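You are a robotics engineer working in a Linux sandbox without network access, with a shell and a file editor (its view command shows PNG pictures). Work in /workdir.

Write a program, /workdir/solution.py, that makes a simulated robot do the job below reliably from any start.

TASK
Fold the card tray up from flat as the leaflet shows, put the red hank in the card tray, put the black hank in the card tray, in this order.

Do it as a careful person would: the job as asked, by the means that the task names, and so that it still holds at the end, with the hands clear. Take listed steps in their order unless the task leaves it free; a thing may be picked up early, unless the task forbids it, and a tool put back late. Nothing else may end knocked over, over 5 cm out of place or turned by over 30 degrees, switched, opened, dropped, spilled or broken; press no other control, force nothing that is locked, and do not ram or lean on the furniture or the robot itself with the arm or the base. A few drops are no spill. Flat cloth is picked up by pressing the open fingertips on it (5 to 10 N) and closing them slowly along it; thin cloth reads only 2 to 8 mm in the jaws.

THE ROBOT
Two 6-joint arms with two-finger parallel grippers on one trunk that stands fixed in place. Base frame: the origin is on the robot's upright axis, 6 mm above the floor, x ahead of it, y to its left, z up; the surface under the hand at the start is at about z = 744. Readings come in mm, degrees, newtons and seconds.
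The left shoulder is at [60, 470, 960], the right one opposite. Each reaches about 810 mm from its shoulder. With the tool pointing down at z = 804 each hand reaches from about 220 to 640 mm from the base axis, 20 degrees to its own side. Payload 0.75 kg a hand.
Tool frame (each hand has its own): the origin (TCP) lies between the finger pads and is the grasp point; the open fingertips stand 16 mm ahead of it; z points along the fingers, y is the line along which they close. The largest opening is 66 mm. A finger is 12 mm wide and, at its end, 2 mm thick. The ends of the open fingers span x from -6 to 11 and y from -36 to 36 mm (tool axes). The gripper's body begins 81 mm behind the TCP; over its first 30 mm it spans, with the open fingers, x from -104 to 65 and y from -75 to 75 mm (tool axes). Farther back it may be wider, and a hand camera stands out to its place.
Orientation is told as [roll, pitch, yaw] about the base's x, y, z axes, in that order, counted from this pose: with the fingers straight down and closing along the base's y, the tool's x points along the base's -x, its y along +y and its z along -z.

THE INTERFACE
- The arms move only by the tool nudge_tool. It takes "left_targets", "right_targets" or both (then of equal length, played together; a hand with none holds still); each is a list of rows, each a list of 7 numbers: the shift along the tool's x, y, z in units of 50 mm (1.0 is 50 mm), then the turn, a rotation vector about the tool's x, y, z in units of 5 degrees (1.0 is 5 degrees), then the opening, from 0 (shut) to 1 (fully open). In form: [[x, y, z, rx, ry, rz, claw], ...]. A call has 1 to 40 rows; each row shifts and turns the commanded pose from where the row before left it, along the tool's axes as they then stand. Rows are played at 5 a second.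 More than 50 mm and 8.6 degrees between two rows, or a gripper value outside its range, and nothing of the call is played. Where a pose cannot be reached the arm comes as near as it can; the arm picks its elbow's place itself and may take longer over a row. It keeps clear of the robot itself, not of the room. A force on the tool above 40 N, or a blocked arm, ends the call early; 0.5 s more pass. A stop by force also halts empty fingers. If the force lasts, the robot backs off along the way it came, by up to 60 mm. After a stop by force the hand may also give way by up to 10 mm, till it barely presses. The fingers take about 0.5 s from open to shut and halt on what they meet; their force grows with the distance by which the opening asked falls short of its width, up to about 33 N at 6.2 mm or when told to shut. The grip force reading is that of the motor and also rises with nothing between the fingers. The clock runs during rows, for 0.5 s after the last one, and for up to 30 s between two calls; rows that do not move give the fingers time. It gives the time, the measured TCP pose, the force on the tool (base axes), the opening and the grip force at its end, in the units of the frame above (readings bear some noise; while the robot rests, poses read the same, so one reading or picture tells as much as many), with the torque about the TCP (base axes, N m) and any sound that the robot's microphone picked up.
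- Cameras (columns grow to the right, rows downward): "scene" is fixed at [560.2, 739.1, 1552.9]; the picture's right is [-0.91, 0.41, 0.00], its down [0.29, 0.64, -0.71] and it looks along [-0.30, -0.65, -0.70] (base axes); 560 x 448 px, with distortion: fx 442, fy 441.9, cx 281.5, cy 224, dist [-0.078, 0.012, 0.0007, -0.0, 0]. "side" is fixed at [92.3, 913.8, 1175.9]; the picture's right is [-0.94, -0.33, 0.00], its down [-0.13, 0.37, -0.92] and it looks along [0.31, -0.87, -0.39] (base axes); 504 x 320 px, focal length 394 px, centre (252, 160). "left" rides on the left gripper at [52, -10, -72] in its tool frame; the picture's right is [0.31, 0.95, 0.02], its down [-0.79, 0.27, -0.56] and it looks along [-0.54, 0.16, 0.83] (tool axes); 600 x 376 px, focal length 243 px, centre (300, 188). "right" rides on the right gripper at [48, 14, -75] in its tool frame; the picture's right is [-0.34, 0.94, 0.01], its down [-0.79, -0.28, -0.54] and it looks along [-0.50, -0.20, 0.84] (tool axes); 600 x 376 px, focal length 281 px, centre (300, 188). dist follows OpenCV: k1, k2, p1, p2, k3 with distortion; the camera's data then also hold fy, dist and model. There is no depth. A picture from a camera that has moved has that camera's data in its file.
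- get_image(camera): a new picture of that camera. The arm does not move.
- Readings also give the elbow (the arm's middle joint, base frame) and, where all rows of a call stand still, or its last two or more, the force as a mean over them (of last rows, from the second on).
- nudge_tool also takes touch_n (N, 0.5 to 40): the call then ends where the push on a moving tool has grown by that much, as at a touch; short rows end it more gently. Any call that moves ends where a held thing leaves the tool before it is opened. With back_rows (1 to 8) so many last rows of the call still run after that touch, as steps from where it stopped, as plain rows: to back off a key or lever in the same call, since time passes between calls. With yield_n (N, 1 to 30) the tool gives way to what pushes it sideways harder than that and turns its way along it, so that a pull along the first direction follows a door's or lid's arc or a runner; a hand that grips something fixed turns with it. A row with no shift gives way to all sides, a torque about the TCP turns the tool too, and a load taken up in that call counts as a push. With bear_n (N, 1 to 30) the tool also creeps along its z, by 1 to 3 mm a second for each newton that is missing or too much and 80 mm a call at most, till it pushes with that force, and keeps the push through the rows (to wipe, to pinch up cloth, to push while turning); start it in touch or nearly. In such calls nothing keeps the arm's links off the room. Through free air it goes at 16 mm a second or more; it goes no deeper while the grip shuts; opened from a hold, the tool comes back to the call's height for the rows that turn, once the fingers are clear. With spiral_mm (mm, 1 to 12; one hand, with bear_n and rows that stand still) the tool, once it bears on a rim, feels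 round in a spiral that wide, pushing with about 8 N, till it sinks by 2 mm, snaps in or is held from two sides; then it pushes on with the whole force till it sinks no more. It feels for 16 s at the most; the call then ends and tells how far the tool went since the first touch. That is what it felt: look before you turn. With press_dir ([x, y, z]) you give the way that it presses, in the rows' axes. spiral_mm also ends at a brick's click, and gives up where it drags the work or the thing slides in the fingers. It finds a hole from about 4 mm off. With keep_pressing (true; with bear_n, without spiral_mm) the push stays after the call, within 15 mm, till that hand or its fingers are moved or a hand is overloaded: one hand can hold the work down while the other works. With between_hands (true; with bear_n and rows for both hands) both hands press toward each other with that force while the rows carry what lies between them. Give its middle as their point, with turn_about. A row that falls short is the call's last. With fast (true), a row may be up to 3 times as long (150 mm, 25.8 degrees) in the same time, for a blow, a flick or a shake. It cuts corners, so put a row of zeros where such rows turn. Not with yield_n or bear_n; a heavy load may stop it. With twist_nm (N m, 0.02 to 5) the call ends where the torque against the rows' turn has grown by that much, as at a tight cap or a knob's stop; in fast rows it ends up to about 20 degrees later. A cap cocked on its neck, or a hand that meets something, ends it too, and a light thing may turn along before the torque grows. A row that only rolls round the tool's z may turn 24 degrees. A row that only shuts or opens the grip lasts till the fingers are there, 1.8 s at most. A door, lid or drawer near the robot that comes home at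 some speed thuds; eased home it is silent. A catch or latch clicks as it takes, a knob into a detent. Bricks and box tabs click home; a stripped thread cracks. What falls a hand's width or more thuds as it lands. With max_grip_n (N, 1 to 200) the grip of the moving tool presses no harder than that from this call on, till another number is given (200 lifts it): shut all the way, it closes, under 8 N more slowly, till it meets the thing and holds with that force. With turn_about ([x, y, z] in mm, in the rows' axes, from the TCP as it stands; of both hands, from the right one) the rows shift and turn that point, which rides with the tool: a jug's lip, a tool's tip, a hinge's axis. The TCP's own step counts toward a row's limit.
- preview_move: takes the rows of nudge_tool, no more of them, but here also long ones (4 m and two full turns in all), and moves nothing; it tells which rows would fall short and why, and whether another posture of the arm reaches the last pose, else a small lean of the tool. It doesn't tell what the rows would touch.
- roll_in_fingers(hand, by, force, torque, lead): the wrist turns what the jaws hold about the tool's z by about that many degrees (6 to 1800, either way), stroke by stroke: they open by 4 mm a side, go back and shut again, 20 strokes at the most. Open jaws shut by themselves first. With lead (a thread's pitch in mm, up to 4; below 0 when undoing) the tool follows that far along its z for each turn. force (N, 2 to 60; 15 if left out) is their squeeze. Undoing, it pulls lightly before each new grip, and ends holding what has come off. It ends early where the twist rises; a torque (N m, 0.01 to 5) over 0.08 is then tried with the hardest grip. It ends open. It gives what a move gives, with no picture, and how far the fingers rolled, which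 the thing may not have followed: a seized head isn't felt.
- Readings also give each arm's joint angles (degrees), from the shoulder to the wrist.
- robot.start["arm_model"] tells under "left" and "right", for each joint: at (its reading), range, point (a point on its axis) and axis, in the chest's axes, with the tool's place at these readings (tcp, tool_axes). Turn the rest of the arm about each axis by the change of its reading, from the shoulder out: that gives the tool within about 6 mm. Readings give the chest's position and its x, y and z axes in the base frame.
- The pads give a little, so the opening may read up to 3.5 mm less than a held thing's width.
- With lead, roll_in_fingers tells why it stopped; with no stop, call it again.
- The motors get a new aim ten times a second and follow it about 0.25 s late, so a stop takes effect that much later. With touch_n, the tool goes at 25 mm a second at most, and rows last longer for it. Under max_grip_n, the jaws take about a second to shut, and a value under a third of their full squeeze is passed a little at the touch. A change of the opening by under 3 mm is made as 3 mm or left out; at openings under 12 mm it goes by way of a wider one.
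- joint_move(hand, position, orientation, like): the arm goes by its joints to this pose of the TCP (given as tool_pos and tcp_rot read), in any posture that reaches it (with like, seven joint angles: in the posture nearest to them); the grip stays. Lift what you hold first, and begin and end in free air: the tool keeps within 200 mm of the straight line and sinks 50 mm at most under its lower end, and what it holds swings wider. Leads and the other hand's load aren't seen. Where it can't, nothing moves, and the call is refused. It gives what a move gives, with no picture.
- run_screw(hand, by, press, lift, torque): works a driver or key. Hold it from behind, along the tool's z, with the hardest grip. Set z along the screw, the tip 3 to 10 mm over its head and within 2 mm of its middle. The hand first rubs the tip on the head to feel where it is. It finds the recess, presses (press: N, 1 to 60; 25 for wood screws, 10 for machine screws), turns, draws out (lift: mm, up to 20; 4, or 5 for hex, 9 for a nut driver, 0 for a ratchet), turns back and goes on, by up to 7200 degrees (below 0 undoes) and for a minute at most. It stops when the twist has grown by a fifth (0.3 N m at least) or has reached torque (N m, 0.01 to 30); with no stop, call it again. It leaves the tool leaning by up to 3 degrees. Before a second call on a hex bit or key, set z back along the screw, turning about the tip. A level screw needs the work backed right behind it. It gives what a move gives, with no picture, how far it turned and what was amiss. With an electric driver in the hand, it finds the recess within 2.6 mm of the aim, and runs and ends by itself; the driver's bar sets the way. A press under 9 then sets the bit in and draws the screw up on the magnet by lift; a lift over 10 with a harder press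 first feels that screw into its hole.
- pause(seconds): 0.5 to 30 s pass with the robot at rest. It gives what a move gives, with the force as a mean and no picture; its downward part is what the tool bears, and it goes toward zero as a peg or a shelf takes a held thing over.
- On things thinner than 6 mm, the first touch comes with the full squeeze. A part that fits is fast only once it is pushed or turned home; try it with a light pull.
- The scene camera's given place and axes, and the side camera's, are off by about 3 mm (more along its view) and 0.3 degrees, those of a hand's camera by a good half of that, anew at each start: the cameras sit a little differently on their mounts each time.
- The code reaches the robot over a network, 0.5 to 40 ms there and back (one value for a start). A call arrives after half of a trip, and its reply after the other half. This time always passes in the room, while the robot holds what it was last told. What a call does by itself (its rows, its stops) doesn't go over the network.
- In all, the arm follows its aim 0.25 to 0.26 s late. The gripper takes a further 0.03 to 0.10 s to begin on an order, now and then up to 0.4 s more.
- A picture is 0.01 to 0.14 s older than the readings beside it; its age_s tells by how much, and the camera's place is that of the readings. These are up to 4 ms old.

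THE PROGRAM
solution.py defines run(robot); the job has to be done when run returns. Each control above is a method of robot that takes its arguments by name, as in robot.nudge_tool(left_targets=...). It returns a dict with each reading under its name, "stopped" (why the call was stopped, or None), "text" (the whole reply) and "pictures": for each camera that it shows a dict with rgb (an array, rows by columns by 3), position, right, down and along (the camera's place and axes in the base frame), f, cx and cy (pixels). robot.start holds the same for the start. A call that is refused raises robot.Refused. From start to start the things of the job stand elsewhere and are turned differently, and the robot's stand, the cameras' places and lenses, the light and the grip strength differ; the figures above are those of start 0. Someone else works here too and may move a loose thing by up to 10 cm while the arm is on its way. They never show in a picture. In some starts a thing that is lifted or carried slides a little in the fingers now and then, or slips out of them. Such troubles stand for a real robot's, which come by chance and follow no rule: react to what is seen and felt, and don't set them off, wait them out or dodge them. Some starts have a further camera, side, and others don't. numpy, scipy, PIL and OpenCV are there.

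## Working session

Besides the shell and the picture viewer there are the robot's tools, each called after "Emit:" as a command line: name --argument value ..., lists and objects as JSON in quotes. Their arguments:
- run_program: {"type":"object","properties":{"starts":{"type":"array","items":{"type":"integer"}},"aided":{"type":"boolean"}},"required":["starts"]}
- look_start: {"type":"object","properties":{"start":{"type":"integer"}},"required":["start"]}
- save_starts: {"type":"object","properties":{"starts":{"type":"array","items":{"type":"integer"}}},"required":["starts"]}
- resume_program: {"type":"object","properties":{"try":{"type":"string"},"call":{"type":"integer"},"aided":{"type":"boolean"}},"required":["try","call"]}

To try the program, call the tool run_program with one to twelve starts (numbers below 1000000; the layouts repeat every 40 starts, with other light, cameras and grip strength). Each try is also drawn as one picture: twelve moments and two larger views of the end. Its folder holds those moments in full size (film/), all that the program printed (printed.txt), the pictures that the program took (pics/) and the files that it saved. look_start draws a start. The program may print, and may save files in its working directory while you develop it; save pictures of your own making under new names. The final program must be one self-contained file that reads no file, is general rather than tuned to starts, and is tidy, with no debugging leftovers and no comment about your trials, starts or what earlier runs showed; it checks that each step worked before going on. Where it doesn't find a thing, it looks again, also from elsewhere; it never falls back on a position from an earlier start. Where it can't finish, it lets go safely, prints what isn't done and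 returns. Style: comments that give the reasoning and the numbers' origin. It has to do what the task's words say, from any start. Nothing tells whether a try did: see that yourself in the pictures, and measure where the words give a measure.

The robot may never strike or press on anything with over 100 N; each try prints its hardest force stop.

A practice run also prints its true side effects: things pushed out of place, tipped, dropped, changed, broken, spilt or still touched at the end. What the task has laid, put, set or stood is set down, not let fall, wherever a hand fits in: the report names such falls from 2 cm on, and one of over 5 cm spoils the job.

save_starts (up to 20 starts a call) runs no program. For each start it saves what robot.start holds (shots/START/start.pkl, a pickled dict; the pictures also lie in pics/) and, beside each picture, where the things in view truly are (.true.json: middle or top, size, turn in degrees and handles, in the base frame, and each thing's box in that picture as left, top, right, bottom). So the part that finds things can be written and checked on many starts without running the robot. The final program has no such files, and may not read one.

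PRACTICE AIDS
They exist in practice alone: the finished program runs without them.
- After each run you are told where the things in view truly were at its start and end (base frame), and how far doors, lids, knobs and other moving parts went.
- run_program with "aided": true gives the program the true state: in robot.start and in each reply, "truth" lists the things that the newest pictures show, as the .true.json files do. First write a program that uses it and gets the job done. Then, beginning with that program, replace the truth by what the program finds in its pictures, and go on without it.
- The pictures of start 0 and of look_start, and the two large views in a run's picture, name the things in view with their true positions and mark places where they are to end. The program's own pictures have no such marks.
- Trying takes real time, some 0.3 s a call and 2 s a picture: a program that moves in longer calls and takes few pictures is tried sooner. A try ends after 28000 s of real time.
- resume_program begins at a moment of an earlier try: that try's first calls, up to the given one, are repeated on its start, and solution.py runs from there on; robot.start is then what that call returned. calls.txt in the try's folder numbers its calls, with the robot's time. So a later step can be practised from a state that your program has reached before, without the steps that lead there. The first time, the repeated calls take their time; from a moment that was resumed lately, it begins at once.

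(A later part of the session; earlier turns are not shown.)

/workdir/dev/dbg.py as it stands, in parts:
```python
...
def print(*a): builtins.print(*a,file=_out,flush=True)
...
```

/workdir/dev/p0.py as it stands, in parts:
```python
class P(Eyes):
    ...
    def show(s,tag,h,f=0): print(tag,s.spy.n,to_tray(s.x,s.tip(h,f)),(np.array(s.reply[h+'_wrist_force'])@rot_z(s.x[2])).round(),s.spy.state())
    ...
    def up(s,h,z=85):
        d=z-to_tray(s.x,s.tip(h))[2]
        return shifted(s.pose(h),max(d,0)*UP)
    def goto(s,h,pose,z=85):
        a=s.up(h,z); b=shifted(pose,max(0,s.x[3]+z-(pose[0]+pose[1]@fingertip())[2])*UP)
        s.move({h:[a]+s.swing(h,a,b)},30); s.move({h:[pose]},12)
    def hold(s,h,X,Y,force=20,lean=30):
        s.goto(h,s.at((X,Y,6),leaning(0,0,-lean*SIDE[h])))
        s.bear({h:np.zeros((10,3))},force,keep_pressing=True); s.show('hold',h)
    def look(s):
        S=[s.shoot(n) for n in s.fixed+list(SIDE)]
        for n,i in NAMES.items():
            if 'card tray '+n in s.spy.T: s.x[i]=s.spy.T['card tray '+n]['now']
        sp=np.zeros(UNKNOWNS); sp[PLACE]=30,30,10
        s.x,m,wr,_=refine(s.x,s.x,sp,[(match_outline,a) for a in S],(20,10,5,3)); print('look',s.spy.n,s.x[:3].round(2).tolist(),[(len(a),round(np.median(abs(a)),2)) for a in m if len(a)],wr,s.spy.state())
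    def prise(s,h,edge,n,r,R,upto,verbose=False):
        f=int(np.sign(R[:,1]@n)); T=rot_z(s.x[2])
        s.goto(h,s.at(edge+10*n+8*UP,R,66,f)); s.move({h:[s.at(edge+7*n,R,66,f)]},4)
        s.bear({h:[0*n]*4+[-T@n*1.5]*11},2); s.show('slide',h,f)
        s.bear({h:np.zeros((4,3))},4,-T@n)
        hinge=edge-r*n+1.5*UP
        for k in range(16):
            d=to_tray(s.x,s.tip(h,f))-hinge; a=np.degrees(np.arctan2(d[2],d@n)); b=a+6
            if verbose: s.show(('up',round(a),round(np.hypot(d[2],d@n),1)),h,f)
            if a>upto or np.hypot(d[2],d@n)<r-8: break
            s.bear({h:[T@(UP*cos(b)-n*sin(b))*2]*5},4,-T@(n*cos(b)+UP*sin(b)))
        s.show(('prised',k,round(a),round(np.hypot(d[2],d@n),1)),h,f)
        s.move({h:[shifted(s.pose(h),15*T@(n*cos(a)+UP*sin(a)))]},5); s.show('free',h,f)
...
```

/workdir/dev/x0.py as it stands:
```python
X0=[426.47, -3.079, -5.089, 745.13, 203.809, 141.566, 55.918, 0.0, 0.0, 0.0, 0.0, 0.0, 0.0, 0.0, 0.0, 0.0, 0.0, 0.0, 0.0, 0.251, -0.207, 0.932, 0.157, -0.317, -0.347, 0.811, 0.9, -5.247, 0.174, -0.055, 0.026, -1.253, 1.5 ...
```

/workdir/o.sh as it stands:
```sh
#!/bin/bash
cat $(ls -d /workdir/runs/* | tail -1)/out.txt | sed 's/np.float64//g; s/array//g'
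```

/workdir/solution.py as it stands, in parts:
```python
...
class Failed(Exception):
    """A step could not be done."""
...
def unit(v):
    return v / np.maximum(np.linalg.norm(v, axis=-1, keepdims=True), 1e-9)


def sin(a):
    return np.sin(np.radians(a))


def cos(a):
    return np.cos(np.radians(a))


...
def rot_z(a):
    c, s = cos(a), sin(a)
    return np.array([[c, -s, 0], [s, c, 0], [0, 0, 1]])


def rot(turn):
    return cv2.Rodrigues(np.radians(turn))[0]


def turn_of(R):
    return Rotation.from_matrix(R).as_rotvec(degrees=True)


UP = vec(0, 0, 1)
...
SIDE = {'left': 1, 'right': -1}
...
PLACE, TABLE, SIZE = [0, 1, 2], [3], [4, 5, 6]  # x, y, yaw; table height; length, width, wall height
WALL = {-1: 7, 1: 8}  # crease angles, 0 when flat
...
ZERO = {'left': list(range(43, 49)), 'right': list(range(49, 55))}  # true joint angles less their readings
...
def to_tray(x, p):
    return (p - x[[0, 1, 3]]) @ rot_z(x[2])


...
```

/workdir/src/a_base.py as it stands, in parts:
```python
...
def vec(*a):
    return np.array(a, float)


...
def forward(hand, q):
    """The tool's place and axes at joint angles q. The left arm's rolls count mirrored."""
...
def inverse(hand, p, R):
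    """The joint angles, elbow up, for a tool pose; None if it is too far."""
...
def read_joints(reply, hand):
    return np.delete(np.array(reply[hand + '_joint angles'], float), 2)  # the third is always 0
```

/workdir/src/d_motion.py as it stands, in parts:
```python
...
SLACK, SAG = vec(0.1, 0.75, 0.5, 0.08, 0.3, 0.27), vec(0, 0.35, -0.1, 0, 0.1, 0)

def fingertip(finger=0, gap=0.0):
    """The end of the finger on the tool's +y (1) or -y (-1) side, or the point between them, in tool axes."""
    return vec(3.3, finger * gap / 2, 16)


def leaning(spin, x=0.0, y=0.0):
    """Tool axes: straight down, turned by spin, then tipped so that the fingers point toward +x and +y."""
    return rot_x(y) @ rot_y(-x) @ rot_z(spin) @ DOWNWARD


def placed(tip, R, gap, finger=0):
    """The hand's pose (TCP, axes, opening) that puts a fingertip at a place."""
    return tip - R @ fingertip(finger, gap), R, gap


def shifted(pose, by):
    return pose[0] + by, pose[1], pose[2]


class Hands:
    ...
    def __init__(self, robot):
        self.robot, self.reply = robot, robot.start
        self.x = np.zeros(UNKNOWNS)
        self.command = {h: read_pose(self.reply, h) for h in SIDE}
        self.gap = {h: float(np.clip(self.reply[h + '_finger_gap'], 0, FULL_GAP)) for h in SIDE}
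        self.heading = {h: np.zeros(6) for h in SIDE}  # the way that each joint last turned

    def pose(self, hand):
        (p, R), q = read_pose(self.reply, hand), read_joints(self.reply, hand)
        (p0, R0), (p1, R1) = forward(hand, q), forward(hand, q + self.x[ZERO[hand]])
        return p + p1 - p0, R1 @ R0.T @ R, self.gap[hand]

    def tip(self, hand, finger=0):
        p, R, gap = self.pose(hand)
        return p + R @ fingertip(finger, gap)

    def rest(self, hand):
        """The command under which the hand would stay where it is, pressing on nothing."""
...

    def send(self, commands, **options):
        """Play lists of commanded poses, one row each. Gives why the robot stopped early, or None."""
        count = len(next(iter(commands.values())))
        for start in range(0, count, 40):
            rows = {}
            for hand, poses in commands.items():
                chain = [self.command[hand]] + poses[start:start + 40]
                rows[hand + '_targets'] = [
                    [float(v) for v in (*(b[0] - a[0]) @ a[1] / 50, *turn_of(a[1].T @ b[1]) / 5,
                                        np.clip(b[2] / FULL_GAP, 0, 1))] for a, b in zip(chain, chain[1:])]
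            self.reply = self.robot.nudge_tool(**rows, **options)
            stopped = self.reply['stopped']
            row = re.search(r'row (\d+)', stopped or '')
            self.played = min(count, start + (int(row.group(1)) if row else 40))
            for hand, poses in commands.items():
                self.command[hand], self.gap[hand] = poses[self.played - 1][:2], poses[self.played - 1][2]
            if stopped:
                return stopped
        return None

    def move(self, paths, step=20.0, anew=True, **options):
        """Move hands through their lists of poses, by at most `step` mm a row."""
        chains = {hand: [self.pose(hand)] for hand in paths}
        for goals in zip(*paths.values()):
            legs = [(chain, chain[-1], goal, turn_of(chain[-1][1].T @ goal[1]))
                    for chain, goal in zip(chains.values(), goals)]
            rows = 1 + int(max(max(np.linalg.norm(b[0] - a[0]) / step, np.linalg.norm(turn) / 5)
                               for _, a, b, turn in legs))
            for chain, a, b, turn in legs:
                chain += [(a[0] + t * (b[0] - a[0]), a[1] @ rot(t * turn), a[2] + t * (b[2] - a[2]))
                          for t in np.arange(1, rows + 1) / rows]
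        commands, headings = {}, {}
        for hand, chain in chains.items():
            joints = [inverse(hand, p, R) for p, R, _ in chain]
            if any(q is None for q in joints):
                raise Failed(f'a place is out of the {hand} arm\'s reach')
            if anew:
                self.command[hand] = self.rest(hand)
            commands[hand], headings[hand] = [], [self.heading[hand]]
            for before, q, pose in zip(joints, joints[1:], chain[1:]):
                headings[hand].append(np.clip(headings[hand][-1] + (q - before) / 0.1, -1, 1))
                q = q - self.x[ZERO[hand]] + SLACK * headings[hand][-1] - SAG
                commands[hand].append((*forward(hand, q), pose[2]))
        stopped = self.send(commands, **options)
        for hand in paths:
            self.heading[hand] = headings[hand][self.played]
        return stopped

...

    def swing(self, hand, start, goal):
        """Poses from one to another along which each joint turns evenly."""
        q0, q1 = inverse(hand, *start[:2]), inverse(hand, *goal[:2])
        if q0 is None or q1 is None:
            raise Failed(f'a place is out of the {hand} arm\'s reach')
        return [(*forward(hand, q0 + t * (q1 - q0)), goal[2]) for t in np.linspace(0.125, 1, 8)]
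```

View /workdir/tmp/s.png

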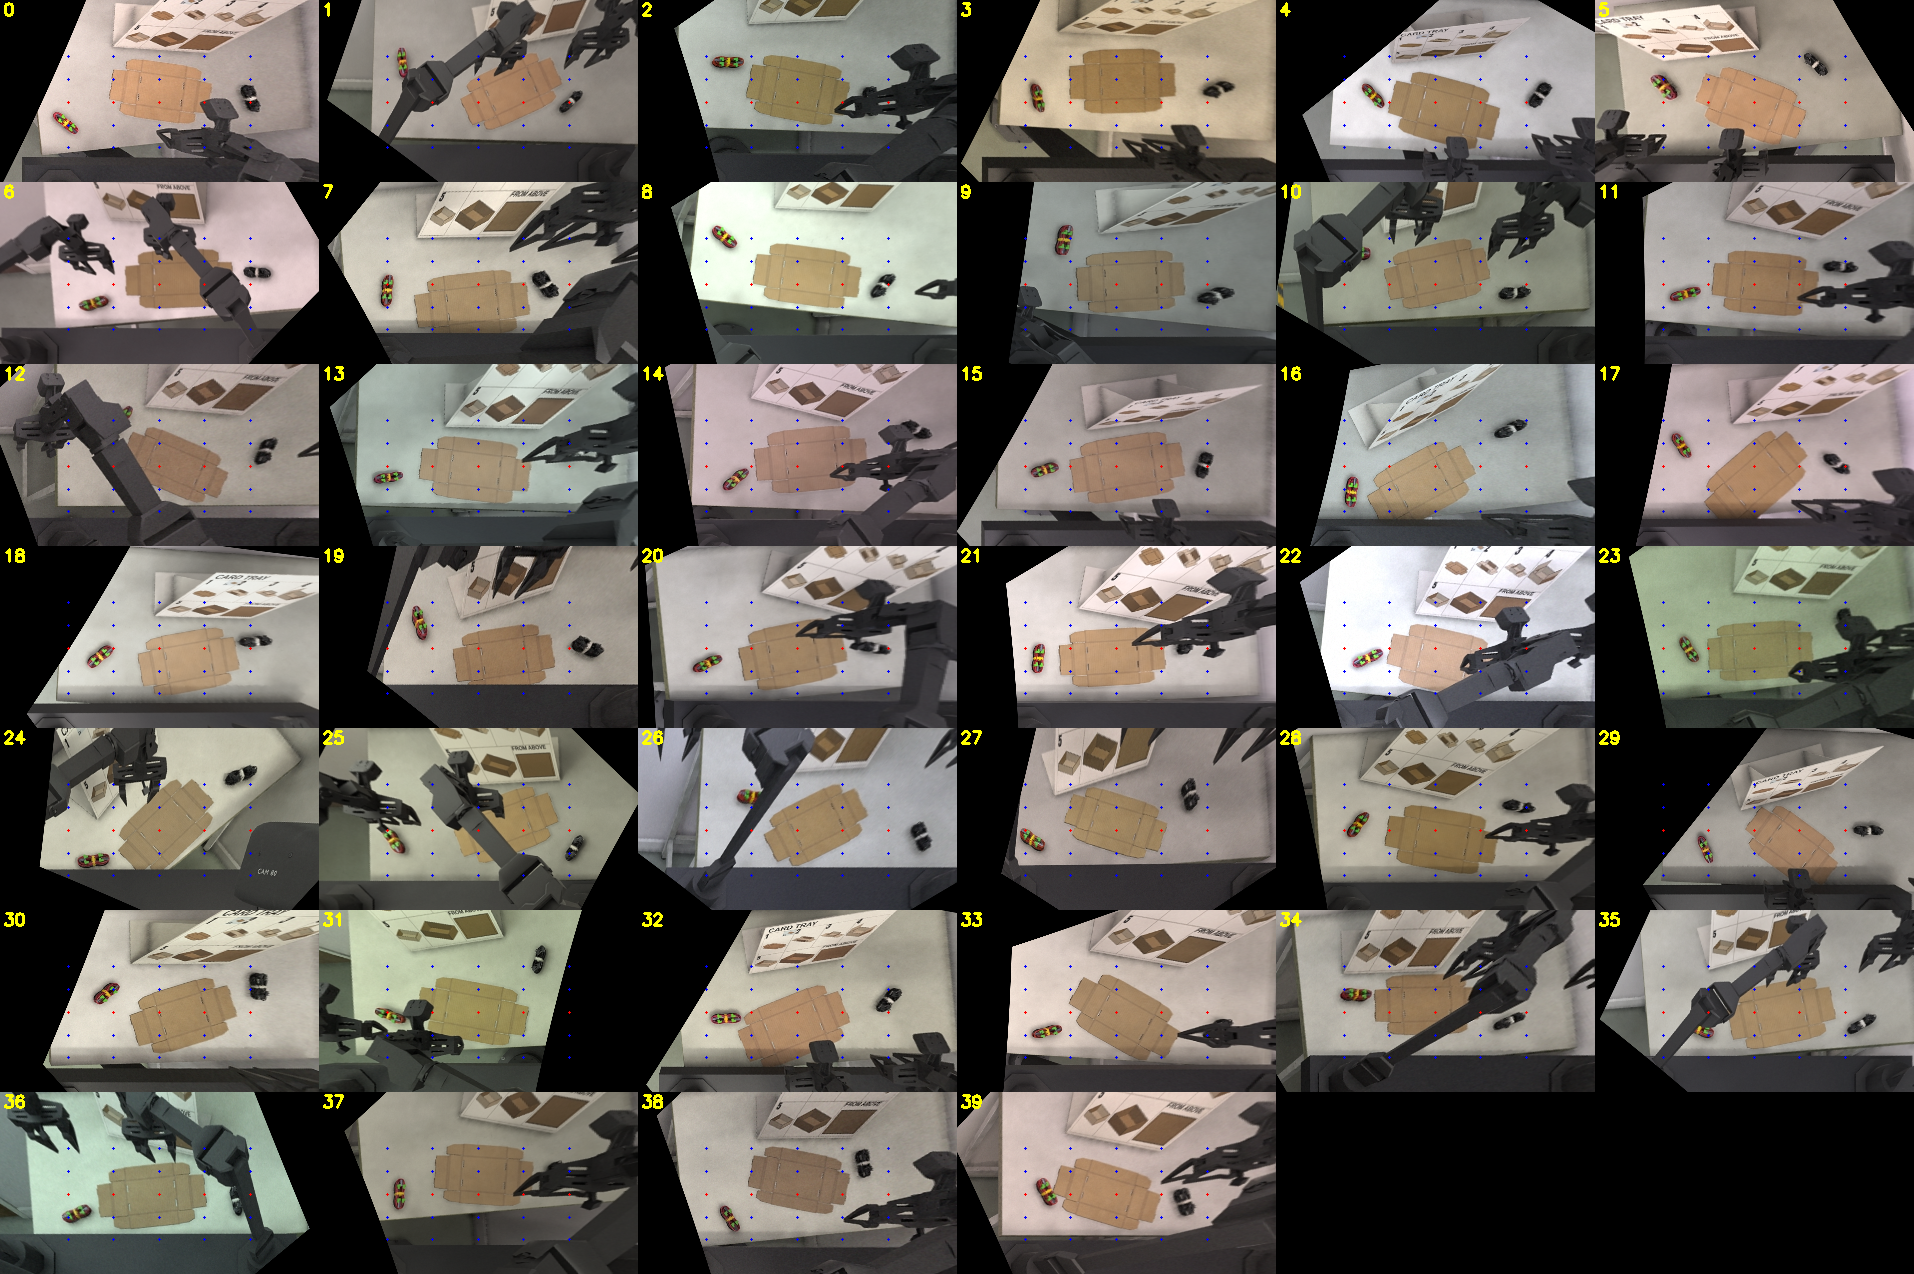

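```bash
cd /workdir
python3 - <<'E'
p='/workdir/src/d_motion.py'; s=open(p).read()
s=s.replace('''

def fingertip(''','''STIFFNESS = vec(43, 265, 227, 50, 70, 10) * 1000  # N mm a radian, from how far pushes deflect the joints


def fingertip(''',1)
s=s.replace('''    def send(self''','''    def give(self, hand):
        """The matrix of how far (mm) a command must lead the hand for it to push with 1 N."""
        q = read_joints(self.reply, hand)
        J = np.array([forward(hand, q + d)[0] - forward(hand, q - d)[0] for d in np.eye(6)]).T / np.radians(2)
        return J / STIFFNESS @ J.T

    def send(self''',1)
open(p,'w').write(s)
E
cat > /tmp/j.py <<'E'
exec(open('/workdir/dev/off.py').read())
np.set_printoptions(precision=2)
for h,tip,R in(('left',(405,30,747),leaning(0,0,-30)),('right',(260,-30,747),leaning(90,12,22)),('right',(410,-220,747),leaning(0,0,12)),('right',(490,-80,747),leaning(90,-8,15))):
    q=inverse(h,*placed(vec(*tip),R,0)[:2]); J = np.array([forward(h, q + d)[0] - forward(h, q - d)[0] for d in np.eye(6)]).T / np.radians(2)
    C=J/STIFFNESS@J.T; print(h,q); print(np.c_[C,np.linalg.inv(C)])
E
python3 /tmp/j.py
```

```text
left [43.64 45.01 85.82 40.1  34.18 12.89]
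[[ 5.29  3.06  0.68  0.8  -0.89 -0.75]
 [ 3.06  3.38 -0.73 -0.89  1.32  0.99]
 [ 0.68 -0.73  1.59 -0.75  0.99  1.4 ]]
right [ 66.92  32.56 109.6  -11.9   13.34  -9.75]
[[ 4.64 -1.59  0.38  0.51  0.7  -0.69]
 [-1.59  2.14  0.99  0.7   1.69 -1.51]
 [ 0.38  0.99  1.28 -0.69 -1.51  2.16]]
right [ 30.14  32.06 106.43  17.5   36.72  16.51]
[[ 2.65 -1.55  0.64  0.87  0.5  -0.84]
 [-1.55  3.43  0.43  0.5   0.59 -0.62]
 [ 0.64  0.43  0.92 -0.84 -0.62  1.96]]
right [ 36.3   59.97  50.39  18.12  68.29 -61.31]
[[ 4.45 -3.68  0.56  0.86  0.68 -0.54]
 [-3.68  5.14  0.65  0.68  0.75 -0.51]
 [ 0.56  0.65  1.69 -0.54 -0.51  0.97]]
```

```bash
cd /workdir && python3 - <<'E'
p='/workdir/src/d_motion.py'; s=open(p).read()
a=s.index('    def give(self'); b=s.index('    def send(self')
s=s[:a]+s[b:]
s=s.replace('''def fingertip(''','''def jacobian(hand, q):
    return np.array([forward(hand, q + d)[0] - forward(hand, q - d)[0] for d in np.eye(6)]).T / np.radians(2)


def fingertip(''',1)
a=s.index('    def move(self'); b=s.index('    def swing(self')
s=s[:a]+'''    def move(self, paths, step=20.0, **options):
        """Move hands through lists of (TCP, axes, opening[, force to push with]), `step` mm a row at most.

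        The joints are springs, so a force is made by commanding them that much beyond their places.
        """
        chains = {hand: [(*self.pose(hand), self.push[hand])] for hand in paths}
        for goals in zip(*paths.values()):
            legs = [(chain, chain[-1], (*goal, 0 * UP), turn_of(chain[-1][1].T @ goal[1]))
                    for chain, goal in zip(chains.values(), goals)]
            rows = 1 + int(max(max(np.linalg.norm(b[0] - a[0]) / step, np.linalg.norm(turn) / 5,
                                   np.linalg.norm(b[3] - a[3]) / 2.5) for _, a, b, turn in legs))
            for chain, a, b, turn in legs:
                chain += [(a[0] + t * (b[0] - a[0]), a[1] @ rot(t * turn), a[2] + t * (b[2] - a[2]),
                           a[3] + t * (b[3] - a[3])) for t in np.arange(1, rows + 1) / rows]
        commands, headings = {}, {}
        for hand, chain in chains.items():
            joints = [inverse(hand, *pose[:2]) for pose in chain]
            if any(q is None for q in joints):
                raise Failed(f'a place is out of the {hand} arm\\'s reach')
            if not self.push[hand].any():
                self.command[hand] = self.rest(hand)
            commands[hand], headings[hand] = [], [self.heading[hand]]
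            for before, q, (_, _, gap, force) in zip(joints, joints[1:], chain[1:]):
                headings[hand].append(np.clip(headings[hand][-1] + (q - before) / 0.1, -1, 1))
                lead = np.degrees(force @ jacobian(hand, q) / STIFFNESS) if force.any() else 0
                q = q - self.x[ZERO[hand]] + SLACK * headings[hand][-1] - SAG + lead
                commands[hand].append((*forward(hand, q), gap))
        stopped = self.send(commands, **options)
        for hand in paths:
            self.heading[hand] = headings[hand][self.played]
            self.push[hand] = 0 * UP if stopped else chains[hand][-1][3]
        return stopped

    def bear(self, hand, force, rows=10, **options):
        """Let the robot feel its way to a force. The command has to creep the way that the arm gives."""
        J = jacobian(hand, read_joints(self.reply, hand))
        give = J / STIFFNESS @ J.T
        lead = give @ (force - self.push[hand])
        p, R = self.command[hand]
        self.send({hand: [(p, R, self.gap[hand])] * rows}, bear_n=float(min(30, force @ unit(lead))),
                  press_dir=[float(v) for v in unit(lead) @ R], **options)
        self.command[hand], self.push[hand] = (p + lead, R), force

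'''+s[b:]
s=s.replace('''each joint last turned
''','''each joint last turned
        self.push = {h: np.zeros(3) for h in SIDE}  # the force that each hand is told to push with
''')
open(p,'w').write(s)
p='/workdir/dev/p0.py'; s=open(p).read()
a=s.index('    def hold('); b=s.index('    def look(')
s=s[:a]+'''    def hold(s,h,X,Y,side=0*UP,force=26,lean=30,spin=0):
        s.goto(h,s.at((X,Y,6),leaning(spin,0,-lean*SIDE[h])))
        s.bear(h,rot_z(s.x[2])@side-force*UP,keep_pressing=True); s.show('hold',h)
'''+s[b:]
s=s.replace("        a=s.up(h,z); b=","        if s.push[h].any(): s.move({h:[s.pose(h),shifted(s.pose(h),15*UP)]},5)\n        a=s.up(h,z); b=")
a=s.index('    def prise('); b=s.index('NAMES={')
s=s[:a]+'''    def prise(s,h,edge,n,r,R,stops=(12,30,60,95),F=7):
        f=int(np.sign(R[:,1]@n)); T=rot_z(s.x[2]); edge=edge+UP*4.8*abs(R[2,0])
        at=lambda p,force=0*UP:(*s.at(p,R,66,f),T@force)
        s.goto(h,at(edge+9*n+8*UP)[:3])
        s.move({h:[at(edge+7*n),at(edge+7*n-UP,-3.5*UP)]},4); s.show('down',h,f)
        s.move({h:[at(edge+7*n,-3.5*(UP+n)),at(edge,-3.5*(UP+n)),at(edge,-3*UP-9*n)]},3); s.show('edge',h,f)
        hinge=edge-r*n; a0=0
        for a1 in stops:
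            way=[at(hinge+r*(n*cos(a)+UP*sin(a)),-F*(n*cos(a)+UP*sin(a))+(UP*cos(a)-n*sin(a))*.7) for a in np.linspace(a0,a1,4)]
            s.move({h:way[a0>0:]},6); a0=a1; d=to_tray(s.x,s.tip(h,f))-hinge; s.show(('up',a1,round(np.hypot(d[2],d@n),1)),h,f)
        u=n*cos(a1)+UP*sin(a1); s.move({h:[at(hinge+r*u),at(hinge+(r+15)*u)]},5)
    def sweep(s,h,side,Y,R):
        L,W,H=s.x[SIZE]; n=vec(side,0,0); f=int(np.sign(R[:,1]@n)); hinge=vec(side*W/2,Y,1.5); u=lambda a:n*cos(a)+UP*sin(a)
        at=lambda a,o=0:s.at(hinge+H*u(a)-14*u(max(a,78))+u(a-90)*1.5+o*n,R,66,f)
        a=s.x[WALL[side]]; s.goto(h,at(a,10),70)
        s.move({h:[at(b) for b in np.linspace(a,120,7)]},8); s.show('120',h,f)
        for b in (128,136): s.move({h:[at(b)]},8); s.show(b,h,f)
        s.spy.pause(seconds=8); s.move({h:[at(110),at(80,8)]},10)
'''+s[b:]
open(p,'w').write(s)
E
cat > dev/x3.py <<'E'
def go(spy):
    e=P(spy,X0); L,W,H=e.x[SIZE]; h='right'; e.x[PLACE]=385.3,9.7,3; e.look()
    e.hold('left',20,25,vec(-3,0,0))
    e.prise(h,vec(-(W/2+H),-40,0),vec(-1,0,0),H,leaning(90,7,10))
    e.look()
    if e.x[WALL[-1]]>20: e.sweep(h,-1,-60,leaning(90,5,25))
    e.goto(h,e.at((60,-90,90),leaning(90,0,25),66)); e.look()
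    e.hold('left',-20,15,vec(3,0,0))
    e.prise(h,vec(W/2+H,-65,0),vec(1,0,0),H,leaning(90,-7,22))
    e.look()
    if e.x[WALL[1]]>20: e.sweep(h,1,-65,leaning(90,-5,25))
    e.move({h:[e.up(h)]},8); e.goto('left',e.at((0,80,100),leaning(0,0,-30))); e.look()
    print(np.round(e.x,3).tolist()[:19])
E
cat src/*.py dev/dbg.py dev/x0.py dev/p0.py dev/x3.py > solution.py
```

```text
(no output)
```

Emit:
resume_program --try "021_start0" --call 82 --aided true

```text
start 0: the program ran to its end; ended at 206 s after 51 calls; force stops 1, the hardest at 46 N; side effects: none; picture: runs/022_start0/film.png
truly, at the start (base frame, mm): card tray middle [456.0, -8.0, 746.0], turned -98.0 degrees; red hank middle [319.0, 414.0, 756.0], turned -129.0 degrees; card tray inside top [460.0, -9.0, 747.0], turned -98.0 degrees; black hank middle [429.0, -391.0, 756.0], turned -161.0 degrees; card tray left front ear middle [376.0, 134.0, 746.0], turned to 0.0 degrees (shut 90.0, open 0.0); card tray left inner wall middle [482.0, 181.0, 746.0], turned to 0.0 degrees (shut 90.0, open 0.0); card tray left wall top middle [478.0, 151.0, 746.0], turned to 0.0 degrees (shut 90.0, open 0.0); card tray left outer wall middle [473.0, 120.0, 746.0], turned to 0.0 degrees (shut 90.0, open 0.0); card tray front wall middle [357.0, 5.0, 746.0], turned to 0.0 degrees (shut 90.0, open 0.0); card tray right front ear middle [340.0, -124.0, 746.0], turned to 0.0 degrees (shut 90.0, open 0.0); card tray left back ear middle [571.0, 108.0, 746.0], turned to 0.0 degrees (shut 90.0, open 0.0); card tray right outer wall middle [438.0, -137.0, 746.0], turned to 0.0 degrees (shut 90.0, open 0.0); card tray right wall top middle [434.0, -168.0, 746.0], turned to 0.0 degrees (shut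 90.0, open 0.0); card tray right inner wall middle [430.0, -198.0, 746.0], turned to 0.0 degrees (shut 90.0, open 0.0); card tray back wall middle [555.0, -22.0, 746.0], turned to 0.0 degrees (shut 90.0, open 0.0); card tray right back ear middle [536.0, -151.0, 746.0], turned to 0.0 degrees (shut 90.0, open 0.0)
truly, at the end (base frame, mm): card tray middle [391.0, 6.0, 746.0], turned -86.0 degrees; red hank middle [319.0, 414.0, 756.0], turned -129.0 degrees; card tray inside top [395.0, 7.0, 747.0], turned -86.0 degrees; black hank middle [429.0, -391.0, 756.0], turned -161.0 degrees; card tray left outer wall middle [381.0, 135.0, 746.0], turned to 0.1 degrees (shut 90.0, open 0.0); card tray right outer wall middle [401.0, -123.0, 746.0], turned to 0.0 degrees (shut 90.0, open 0.0); card tray right back ear middle [499.0, -116.0, 746.0], turned to 0.0 degrees (shut 90.0, open 0.0); card tray left wall top middle [378.0, 167.0, 746.0], turned to 0.1 degrees (shut 90.0, open 0.0); card tray right wall top middle [403.0, -153.0, 748.0], turned to 37.7 degrees (shut 90.0, open 0.0); card tray back wall middle [490.0, 14.0, 746.0], turned to 0.0 degrees (shut 90.0, open 0.0); card tray right inner wall middle [405.0, -176.0, 769.0], turned to 5.3 degrees (shut 90.0, open 0.0); card tray left back ear middle [479.0, 144.0, 746.0], turned to 0.0 degrees (shut 90.0, open 0.0); card tray left inner wall middle [376.0, 197.0, 746.0], turned to -0.0 degrees (shut 90.0, open 0.0); card tray left front ear middle [282.0, 129.0, 746.0], turned to 0.0 degrees (shut 90.0, open 0.0); card tray right front ear middle [303.0, -131.0, 746.0], turned to 0.0 degrees (shut 90.0, open 0.0); card tray front wall middle [291.0, -2.0, 746.0], turned to 0.0 degrees (shut 90.0, open 0.0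)
truly, parts that move: card tray left front ear turns from 90 (shut) to 0 (open) degrees: 0 at the start, 0 to 0 on the way, 0 at the end; card tray left inner wall turns from 90 (shut) to 0 (open) degrees: 0 at the start, 0 to 0 on the way, -0 at the end; card tray left wall top turns from 90 (shut) to 0 (open) degrees: 0 at the start, 0 to 0.2 on the way, 0.1 at the end; card tray left outer wall turns from 90 (shut) to 0 (open) degrees: 0 at the start, 0 to 0.1 on the way, 0.1 at the end; card tray front wall turns from 90 (shut) to 0 (open) degrees: 0 at the start, 0 to 0.1 on the way, 0 at the end; card tray right front ear turns from 90 (shut) to 0 (open) degrees: 0 at the start, 0 to 0 on the way, 0 at the end; card tray left back ear turns from 90 (shut) to 0 (open) degrees: 0 at the start, 0 to 0 on the way, 0 at the end; card tray right outer wall turns from 90 (shut) to 0 (open) degrees: 0 at the start, 0 to 0.2 on the way, 0 at the end
```

```bash
cd /workdir && bash o.sh
```

```text
look 4 [385.25, 9.78, 3.01] [(155, (0.14)), (193, (0.25)), (69, (0.14)), (59, (0.41))] [9, 0, 0, 0] Rt38 Ri5 | 386,8,746 y3 t0
hold 7 [19.5 19.1  2.6] [-1.  7. 28.] Rt38 Ri5 | 386,8,746 y3 t0
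down 10 [-131.5  -38.6    0.2] [-1.  0.  6.] Rt38 Ri5 | 386,7,746 y3 t0
edge 11 [-123.4  -40.6   -0. ] [-15.  -2.   4.] Rt38 Ri5 | 388,7,746 y3 t0
('up', 12, (23.4)) 12 [-91.5 -55.2  11.8] [-0.  0. -2.] Rt38 Ri5 | 390,7,746 y4 t0
('up', 30, (32.4)) 13 [-91.6 -55.4  25.7] [ 0. -1. -3.] Rt38 Ri5 | 390,7,746 y4 t0
('up', 60, (44.0)) 14 [-81.3 -54.3  43.6] [-2. -1. -1.] Rt38 Ri5 | 390,7,746 y4 t0
('up', 95, (45.9)) 15 [-69.1 -44.9  46.7] [-3. -2.  1.] Rt38 Ri5 | 390,7,746 y4 t0
look 20 [389.16, 8.36, 4.7] [(158, (0.14)), (163, (0.18)), (27, (0.57)), (61, (0.27))] [0, 5, 1, 0] Rt38 Ri5 | 390,7,746 y4 t0
look 26 [389.35, 8.46, 4.73] [(167, (0.13)), (172, (0.21)), (27, (0.7)), (76, (0.4))] [0, 5, 1, 0] Rt38 Ri5 | 390,7,746 y4 t0
hold 30 [-13.7  10.7   2.2] [-6.  6. 27.] Rt38 Ri5 | 390,7,746 y4 t0
down 33 [135.8 -66.7   1. ] [4. 1. 8.] Rt38 Ri5 | 391,6,746 y4 t0
edge 34 [127.8 -66.8   1.1] [19.  3. -1.] Rt38 Ri5 | 391,6,746 y4 t0
('up', 12, (23.3)) 35 [ 94. -41.   4.] [ 8.  4. -3.] Rt38 Ri5 | 391,6,746 y4 t0
('up', 30, (24.0)) 36 [ 90.  -42.2  16.2] [ 7.  4. -4.] Rt38 Ri5 | 391,6,746 y4 t0
('up', 60, (34.2)) 37 [ 77.4 -53.8  35.3] [ 6.  4. -2.] Rt38 Ri5 | 391,6,746 y4 t0
('up', 95, (43.2)) 38 [ 61.7 -69.7  44. ] [ 5.  3. -2.] Rt38 Ri5 | 391,6,746 y4 t0
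look 43 [389.64, 7.87, 4.8] [(158, (0.15)), (175, (0.21)), (28, (0.52)), (76, (0.39))] [1, 3, 1, 0] Rt38 Ri5 | 391,6,746 y4 t0
   >> 45 ['stopped in row 3 (left hand): the force on the tool passed its limit at 46 N (the readings are from after the stop); the commanded pose is now the measured one']
look 51 [389.76, 7.57, 4.91] [(148, (0.16)), (193, (0.22)), (57, (0.23)), (99, (0.33))] [8, 0, 0, 0] Rt38 Ri5 | 391,6,746 y4 t0
[389.756, 7.57, 4.909, 745.13, 203.809, 141.566, 55.918, 0.0, 0.0, 0.0, 0.0, 0.0, 0.0, 0.0, 37.7, 5.3, 0.1, 0.1, -0.0]
```

```bash
cd /workdir && cat > dev/x4.py <<'E'
def go(spy):
    e=P(spy,X0); L,W,H=e.x[SIZE]; h='right'; n=vec(-1,0,0)
    e.hold('left',25,20,vec(-3,3,0),force=28)
    def st(): 
        t=to_tray(e.x,e.tip(h,f)); F=np.array(e.reply[h+'_wrist_force'])@T
        return f"[{t[0]+W/2+H:.1f} {t[1]-Y:.0f} z{t[2]-z0:.1f} w{sin(spy.T['card tray front wall']['now'])*H:.1f} F{F[0]:.0f},{F[1]:.0f},{F[2]:.0f}]"
    def bear(steps,force):
        J=jacobian(h,read_joints(e.reply,h)); u=unit(J/STIFFNESS@J.T@force); p,R=e.command[h]
        e.send({h:[(p+d,R,66) for d in np.cumsum(steps,0)]},bear_n=float(force@u),press_dir=[float(v) for v in u@R])
    for lean,sl,F in((14,0,4),(14,0,7),(7,0,5),(22,0,5),(14,15,5),(14,25,7)):
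        T=rot_z(e.x[2]); R=leaning(90,lean,sl); f=int(np.sign(R[:,1]@n)); Y=-35; z0=4.8*abs(R[2,0]); edge=vec(-W/2-H,Y,z0)
        at=lambda p,force=0*UP:(*e.at(p,R,66,f),T@force)
        e.goto(h,at(edge+9*n+8*UP)[:3],25)
        e.move({h:[at(edge+6*n),at(edge+6*n-UP,-3.5*UP),at(edge+6*n,-3.5*(UP+n)),at(edge,-3.5*(UP+n))]},3); o=[st()]
        bear(np.zeros((5,3)),-T@n*F); o.append(st())
        for k in range(9):
            bear([UP*1.5]*2,-T@n*F); o.append(st()); t=to_tray(e.x,e.tip(h,f))-edge
            if t[2]>5.5 or t[0]>8: break
        if t[0]<8: bear(np.zeros((20,3)),-T@n*F); o.append('wait'+st())
        print(lean,sl,F,read_joints(e.reply,h)[3:5],' '.join(o))
        e.command[h]=(e.rest(h)[0]-T@n*F*4,e.command[h][1]); e.move({h:[at(edge+10*n+10*UP),at(edge+10*n+25*UP)]},8); e.look()
E
cat src/*.py dev/dbg.py dev/x0.py dev/p0.py dev/x4.py > solution.py
```

```text
(no output)
```

Emit:
resume_program --try "019_start0" --call 52 --aided true

```text
start 0: the program ran to its end; ended at 218 s after 111 calls; force stops 0; side effects: lead tray is still touched; picture: runs/023_start0/film.png
truly, at the start (base frame, mm): card tray middle [456.0, -8.0, 746.0], turned -98.0 degrees; red hank middle [319.0, 414.0, 756.0], turned -129.0 degrees; card tray inside top [460.0, -9.0, 747.0], turned -98.0 degrees; black hank middle [429.0, -391.0, 756.0], turned -161.0 degrees; card tray left front ear middle [376.0, 134.0, 746.0], turned to 0.0 degrees (shut 90.0, open 0.0); card tray left inner wall middle [482.0, 181.0, 746.0], turned to 0.0 degrees (shut 90.0, open 0.0); card tray left wall top middle [478.0, 151.0, 746.0], turned to 0.0 degrees (shut 90.0, open 0.0); card tray left outer wall middle [473.0, 120.0, 746.0], turned to 0.0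 degrees (shut 90.0, open 0.0); card tray front wall middle [357.0, 5.0, 746.0], turned to 0.0 degrees (shut 90.0, open 0.0); card tray right front ear middle [340.0, -124.0, 746.0], turned to 0.0 degrees (shut 90.0, open 0.0); card tray left back ear middle [571.0, 108.0, 746.0], turned to 0.0 degrees (shut 90.0, open 0.0); card tray right outer wall middle [438.0, -137.0, 746.0], turned to 0.0 degrees (shut 90.0, open 0.0); card tray right wall top middle [434.0, -168.0, 746.0], turned to 0.0 degrees (shut 90.0, open 0.0); card tray right inner wall middle [430.0, -198.0, 746.0], turned to 0.0 degrees (shut 90.0, open 0.0); card tray back wall middle [555.0, -22.0, 746.0], turned to 0.0 degrees (shut 90.0, open 0.0); card tray right back ear middle [536.0, -151.0, 746.0], turned to 0.0 degrees (shut 90.0, open 0.0)
truly, at the end (base frame, mm): card tray middle [435.0, -9.0, 746.0], turned -92.0 degrees; red hank middle [319.0, 414.0, 756.0], turned -129.0 degrees; card tray inside top [439.0, -9.0, 747.0], turned -92.0 degrees; black hank middle [429.0, -391.0, 756.0], turned -161.0 degrees; card tray back wall middle [535.0, -12.0, 746.0], turned to 0.0 degrees (shut 90.0, open 0.0); card tray front wall middle [335.0, -6.0, 746.0], turned to 0.0 degrees (shut 90.0, open 0.0); card tray right front ear middle [333.0, -136.0, 746.0], turned to 0.0 degrees (shut 90.0, open 0.0); card tray left outer wall middle [439.0, 121.0, 746.0], turned to 0.1 degrees (shut 90.0, open 0.0); card tray left back ear middle [538.0, 119.0, 746.0], turned to 0.1 degrees (shut 90.0, open 0.0); card tray left wall top middle [440.0, 152.0, 746.0], turned to 0.2 degrees (shut 90.0, open 0.0); card tray right outer wall middle [431.0, -138.0, 746.0], turned to 0.1 degrees (shut 90.0,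 open 0.0); card tray right wall top middle [430.0, -169.0, 746.0], turned to 0.1 degrees (shut 90.0, open 0.0); card tray left front ear middle [341.0, 125.0, 746.0], turned to 0.0 degrees (shut 90.0, open 0.0); card tray left inner wall middle [441.0, 183.0, 746.0], turned to -0.0 degrees (shut 90.0, open 0.0); card tray right back ear middle [530.0, -142.0, 746.0], turned to 0.0 degrees (shut 90.0, open 0.0); card tray right inner wall middle [429.0, -200.0, 746.0], turned to -0.0 degrees (shut 90.0, open 0.0)
truly, parts that move: card tray left front ear turns from 90 (shut) to 0 (open) degrees: 0 at the start, 0 to 0 on the way, 0 at the end; card tray left inner wall turns from 90 (shut) to 0 (open) degrees: 0 at the start, 0 to 0 on the way, -0 at the end; card tray left wall top turns from 90 (shut) to 0 (open) degrees: 0 at the start, 0 to 0.2 on the way, 0.2 at the end; card tray left outer wall turns from 90 (shut) to 0 (open) degrees: 0 at the start, 0 to 0.1 on the way, 0.1 at the end; card tray front wall turns from 90 (shut) to 0 (open) degrees: 0 at the start, 0 to 9.3 on the way, 0 at the end; card tray right front ear turns from 90 (shut) to 0 (open) degrees: 0 at the start, 0 to 0 on the way, 0 at the end; card tray left back ear turns from 90 (shut) to 0 (open) degrees: 0 at the start, 0 to 0.1 on the way, 0.1 at the end; card tray right outer wall turns from 90 (shut) to 0 (open) degrees: 0 at the start, 0 to 0.1 on the way, 0.1 at the end
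```

```bash
cd /workdir && bash o.sh | sed 's/\[(.*)\] \[/[/'
```

```text
hold 3 [27.1 19.3  2.1] [-1.  3. 30.]  | 428,-5,746 y-6 t0
14 0 4 [-15.   54.5] [1.4 -2 z-0.9 w-0.0 F-8,-8,10] [1.4 -2 z-0.9 w-0.0 F-9,-7,10] [1.4 -2 z-0.9 w0.0 F-7,-7,4] [1.4 -2 z-0.9 w0.0 F-4,-1,2] [1.3 -3 z-0.6 w0.0 F-4,1,-1] [1.3 -4 z-0.7 w0.0 F-5,2,0] [1.4 -6 z-0.8 w0.0 F-5,2,-2] [1.5 -7 z-0.3 w0.2 F-4,4,-4] [1.7 -7 z2.3 w2.7 F-6,5,-4] [1.8 -8 z4.3 w4.8 F-6,3,-5] [34.9 -24 z10.2 w0.6 F1,1,-2]
look 21 [426.66, -4.02, -5.25] [4, 6, 1, 0] F1 | 428,-6,746 y-5 t0
14 0 7 [-13.5  53.7] [-6.2 -0 z-0.7 w0.6 F-8,-5,9] [-6.1 -0 z-0.8 w0.6 F-9,-3,10] [-6.2 -0 z-0.7 w0.6 F-9,-3,10] [3.1 -5 z-0.6 w0.5 F-6,-0,0] [3.1 -5 z-0.6 w0.5 F-5,3,0] [2.9 -6 z-0.6 w0.5 F-5,4,-1] [3.0 -7 z-0.7 w0.5 F-6,4,-1] [2.9 -9 z-0.5 w0.5 F-6,6,-3] [3.4 -9 z2.2 w3.3 F-6,6,-4] [4.2 -10 z4.3 w5.4 F-8,6,-5] [5.1 -11 z6.9 w8.0 F-8,4,-5] wait[9.5 -15 z7.1 w7.8 F-11,3,-3]
look 40 [431.76, -6.44, -2.61] [3, 4, 0, 0]  | 433,-8,746 y-3 t0
7 0 5 [-4.8 56.3] [-6.0 1 z-0.8 w0.0 F-10,-5,10] [-6.0 1 z-0.9 w0.0 F-10,-5,11] [-6.0 1 z-0.9 w0.0 F-7,-3,9] [1.9 -3 z-1.0 w0.0 F-5,-2,2] [1.5 -4 z-0.8 w0.0 F-5,0,-0] [1.6 -6 z-0.8 w0.0 F-4,-1,-0] [1.8 -7 z-0.1 w0.5 F-6,0,-2] [1.5 -8 z-0.0 w0.5 F-4,2,-2] [1.6 -9 z0.1 w0.5 F-5,3,-3] [1.7 -10 z1.6 w1.8 F-5,4,-4] [2.0 -10 z3.6 w3.9 F-7,4,-4] wait[2.6 -10 z5.6 w5.8 F-10,1,-4]
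look 59 [432.26, -6.24, -2.44] [7, 3, 1, 0]  | 434,-8,746 y-3 t0
22 0 5 [-26.8  48.6] [-3.9 5 z-0.1 w0.3 F-6,-0,7] [-3.1 4 z0.0 w0.3 F-7,-1,7] [-2.7 4 z-0.0 w0.3 F-6,3,6] [1.8 1 z-0.1 w0.1 F-5,4,2] [1.9 -1 z-0.3 w0.1 F-5,4,3] [2.1 -2 z-0.2 w0.1 F-4,6,-1] [2.2 -3 z0.2 w0.5 F-3,7,-3] [2.2 -3 z2.4 w2.7 F-5,7,-4] [29.3 -19 z6.7 w1.0 F3,3,-2]
look 75 [432.69, -6.59, -2.22] [5, 4, 0, 0] F1 | 434,-8,746 y-2 t0
14 15 5 [-9.8 29.3] [-6.1 2 z-0.2 w1.0 F-10,-6,13] [-6.1 2 z-0.2 w1.0 F-10,-6,12] [-5.0 1 z-0.2 w1.0 F-7,-3,7] [1.7 -3 z-0.3 w1.0 F-5,-2,6] [1.7 -4 z-0.4 w1.0 F-3,-1,6] [1.6 -6 z-0.3 w1.0 F-4,1,2] [1.7 -7 z-0.3 w1.0 F-5,0,1] [1.8 -9 z-0.4 w1.0 F-5,3,-2] [1.6 -11 z0.8 w1.0 F-5,2,-2] [25.5 -23 z5.5 w0.5 F0,-0,-3]
look 92 [432.88, -6.47, -2.16] [7, 3, 1, 0]  | 434,-8,746 y-2 t0
14 25 7 [ 7.4 16.8] [1.5 0 z-0.2 w0.5 F-7,-3,8] [1.6 1 z-0.1 w0.5 F-8,-2,6] [1.6 1 z-0.2 w0.5 F-8,-3,7] [1.6 -1 z-0.2 w0.5 F-8,-1,6] [1.7 -2 z-0.3 w0.5 F-8,-1,4] [1.5 -4 z-0.4 w0.5 F-7,1,2] [1.9 -5 z-0.4 w0.5 F-8,2,-1] [1.7 -7 z-0.1 w1.0 F-8,4,-3] [1.8 -7 z2.9 w3.9 F-8,4,-4] [2.0 -7 z5.2 w6.4 F-8,4,-5] [2.2 -7 z7.9 w8.4 F-8,3,-6] wait[3.6 -9 z8.6 w9.0 F-11,4,-4]
look 111 [433.74, -6.91, -1.59] [7, 3, 0, 0]  | 435,-9,746 y-2 t0
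```

```bash
cd /workdir
python3 - <<'E'
p='/workdir/src/d_motion.py'; s=open(p).read()
a=s.index('    def move(self'); b=s.index('    def swing(self')
s=s[:a]+'''    def move(self, paths, step=20.0, **options):
        """Move hands through their lists of poses, by `step` mm a row at most."""
        chains = {hand: [self.pose(hand)] for hand in paths}
        for goals in zip(*paths.values()):
            legs = [(chain, chain[-1], goal, turn_of(chain[-1][1].T @ goal[1]))
                    for chain, goal in zip(chains.values(), goals)]
            rows = 1 + int(max(max(np.linalg.norm(b[0] - a[0]) / step, np.linalg.norm(turn) / 5)
                               for _, a, b, turn in legs))
            for chain, a, b, turn in legs:
                chain += [(a[0] + t * (b[0] - a[0]), a[1] @ rot(t * turn), a[2] + t * (b[2] - a[2]))
                          for t in np.arange(1, rows + 1) / rows]
        commands, headings = {}, {}
        for hand, chain in chains.items():
            joints = [inverse(hand, p, R) for p, R, _ in chain]
            if any(q is None for q in joints):
                raise Failed(f'a place is out of the {hand} arm\\'s reach')
            p, R = self.rest(hand)
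            self.command[hand], self.lead[hand] = (p + self.lead[hand], R), 0 * UP
            commands[hand], headings[hand] = [], [self.heading[hand]]
            for before, q, (_, _, gap) in zip(joints, joints[1:], chain[1:]):
                headings[hand].append(np.clip(headings[hand][-1] + (q - before) / 0.1, -1, 1))
                q = q - self.x[ZERO[hand]] + SLACK * headings[hand][-1] - SAG
                commands[hand].append((*forward(hand, q), gap))
        stopped = self.send(commands, **options)
        for hand in paths:
            self.heading[hand] = headings[hand][self.played]
        return stopped

    def give(self, hand):
        """The matrix of how far (mm) the command must lead the hand to push with 1 N: the joints are springs."""
        J = jacobian(hand, read_joints(self.reply, hand))
        return J / STIFFNESS @ J.T

    def shift(self, hand, steps, **options):
        """Shift the command, one step a row, keeping whatever push it has built up."""
        p, R = self.command[hand]
        return self.send({hand: [(p + d, R, self.gap[hand]) for d in np.cumsum(steps, 0)]}, **options)

    def bear(self, hand, force, steps, **options):
        """Shift while the robot keeps up a force. Its command has to creep the way that the arm gives."""
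        way = unit(self.give(hand) @ force)
        return self.shift(hand, steps, bear_n=float(np.clip(force @ way, 1, 30)),
                          press_dir=[float(v) for v in way @ self.command[hand][1]], **options)

    def force(self, hand):
        return np.array(self.reply[hand + '_wrist_force'], float)

    def ease(self, hand):
        """Take the push out of a hand's command."""
        for _ in range(3):
            if np.linalg.norm(self.force(hand)) > 5:
                self.shift(hand, [self.give(hand) @ self.force(hand) * 0.2] * 4)

'''+s[b:]
s=s.replace('''        self.push = {h: np.zeros(3) for h in SIDE}  # the force that each hand is told to push with
''','')
s=s.replace('''            p, R = self.rest(hand)
            self.command[hand], self.lead[hand] = (p + self.lead[hand], R), 0 * UP
''','''            self.command[hand] = self.rest(hand)
''')
open(p,'w').write(s)
p='/workdir/dev/p0.py'; s=open(p).read()
s=s.replace("s.bear(h,rot_z(s.x[2])@side-force*UP,keep_pressing=True); s.show('hold',h)","""s.bear(h,-15*UP,np.zeros((6,3))); F=rot_z(s.x[2])@side-force*UP
        for k in range(2): s.show('  h',h); s.shift(h,[s.give(h)@(F+s.force(h))*.2]*4)
        s.bear(h,-force*UP,np.zeros((4,3)),keep_pressing=True); s.show('hold',h)""")
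s=s.replace("if s.push[h].any(): s.move({h:[s.pose(h),shifted(s.pose(h),15*UP)]},5)","if np.linalg.norm(s.force(h))>9: s.ease(h)")
a=s.index('    def prise('); b=s.index('    def sweep(')
s=s[:a]+'''    def prise(s,h,edge,n,r,R,upto=80,F=9):
        f=int(np.sign(R[:,1]@n)); T=rot_z(s.x[2]); edge=edge+UP*4.8*abs(R[2,0])
        s.goto(h,s.at(edge+9*n+8*UP,R,66,f)); s.move({h:[s.at(edge+6*n,R,66,f)]},4)
        dn=[float(v) for v in -UP@s.command[h][1]]
        s.shift(h,[0*n]*4+[-unit(s.give(h)@T@n)*2]*13,bear_n=2,press_dir=dn); s.show('slide',h,f)
        s.bear(h,-T@n*F,np.zeros((8,3))); s.show('press',h,f)
        s.bear(h,-T@n*F,[s.give(h)@UP*(s.force(h)[2]+3)/4]*4)
        hinge=edge-r*n
        for k in range(18):
            d=to_tray(s.x,s.tip(h,f))-hinge; a=np.degrees(np.arctan2(d[2],d@n)); b=a+5
            s.show(('up',round(a),round(np.hypot(d[2],d@n),1)),h,f)
            if a>upto or np.hypot(d[2],d@n)<r-12: break
            s.bear(h,-T@(n*cos(b)+UP*sin(b))*F,[T@(UP*cos(b)-n*sin(b))*2]*5)
        s.ease(h)
        s.move({h:[shifted(s.pose(h),15*T@(n*cos(a)+UP*sin(a)))]},5); s.show('free',h,f)
'''+s[b:]
open(p,'w').write(s)
E
cat > dev/x3.py <<'E'
def go(spy):
    e=P(spy,X0); L,W,H=e.x[SIZE]; h='right'; e.x[PLACE]=385.3,9.7,3; e.look()
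    e.hold('left',20,10,vec(-6,0,0),force=28)
    e.prise(h,vec(-(W/2+H),-25,0),vec(-1,0,0),H,leaning(90,12,10))
    e.look()
    if e.x[WALL[-1]]>20: e.hold('left',20,50,force=10); e.sweep(h,-1,-60,leaning(90,5,25))
    e.goto(h,e.at((60,-90,90),leaning(90,0,25),66)); e.look()
    e.hold('left',-20,5,vec(6,0,0),force=28)
    e.prise(h,vec(W/2+H,-55,0),vec(1,0,0),H,leaning(90,-10,28))
    e.look()
    if e.x[WALL[1]]>20: e.hold('left',-20,50,force=10); e.sweep(h,1,-65,leaning(90,-5,25))
    e.move({h:[e.up(h)]},8); e.goto('left',e.at((0,80,100),leaning(0,0,-30))); e.look()
    print(np.round(e.x,3).tolist()[:19])
E
cat src/*.py dev/dbg.py dev/x0.py dev/p0.py dev/x3.py > solution.py; sed -i "s/s\/array\/\/g'/s\/array\/\/g; \/^look\/s\/\\\\[(.*)\\\\] \\\\[\/[\/'/" o.sh; cat o.sh
```

```text
#!/bin/bash
cat $(ls -d /workdir/runs/* | tail -1)/out.txt | sed 's/np.float64//g; s/array//g; /^look/s/\[(.*)\] \[/[/'
```

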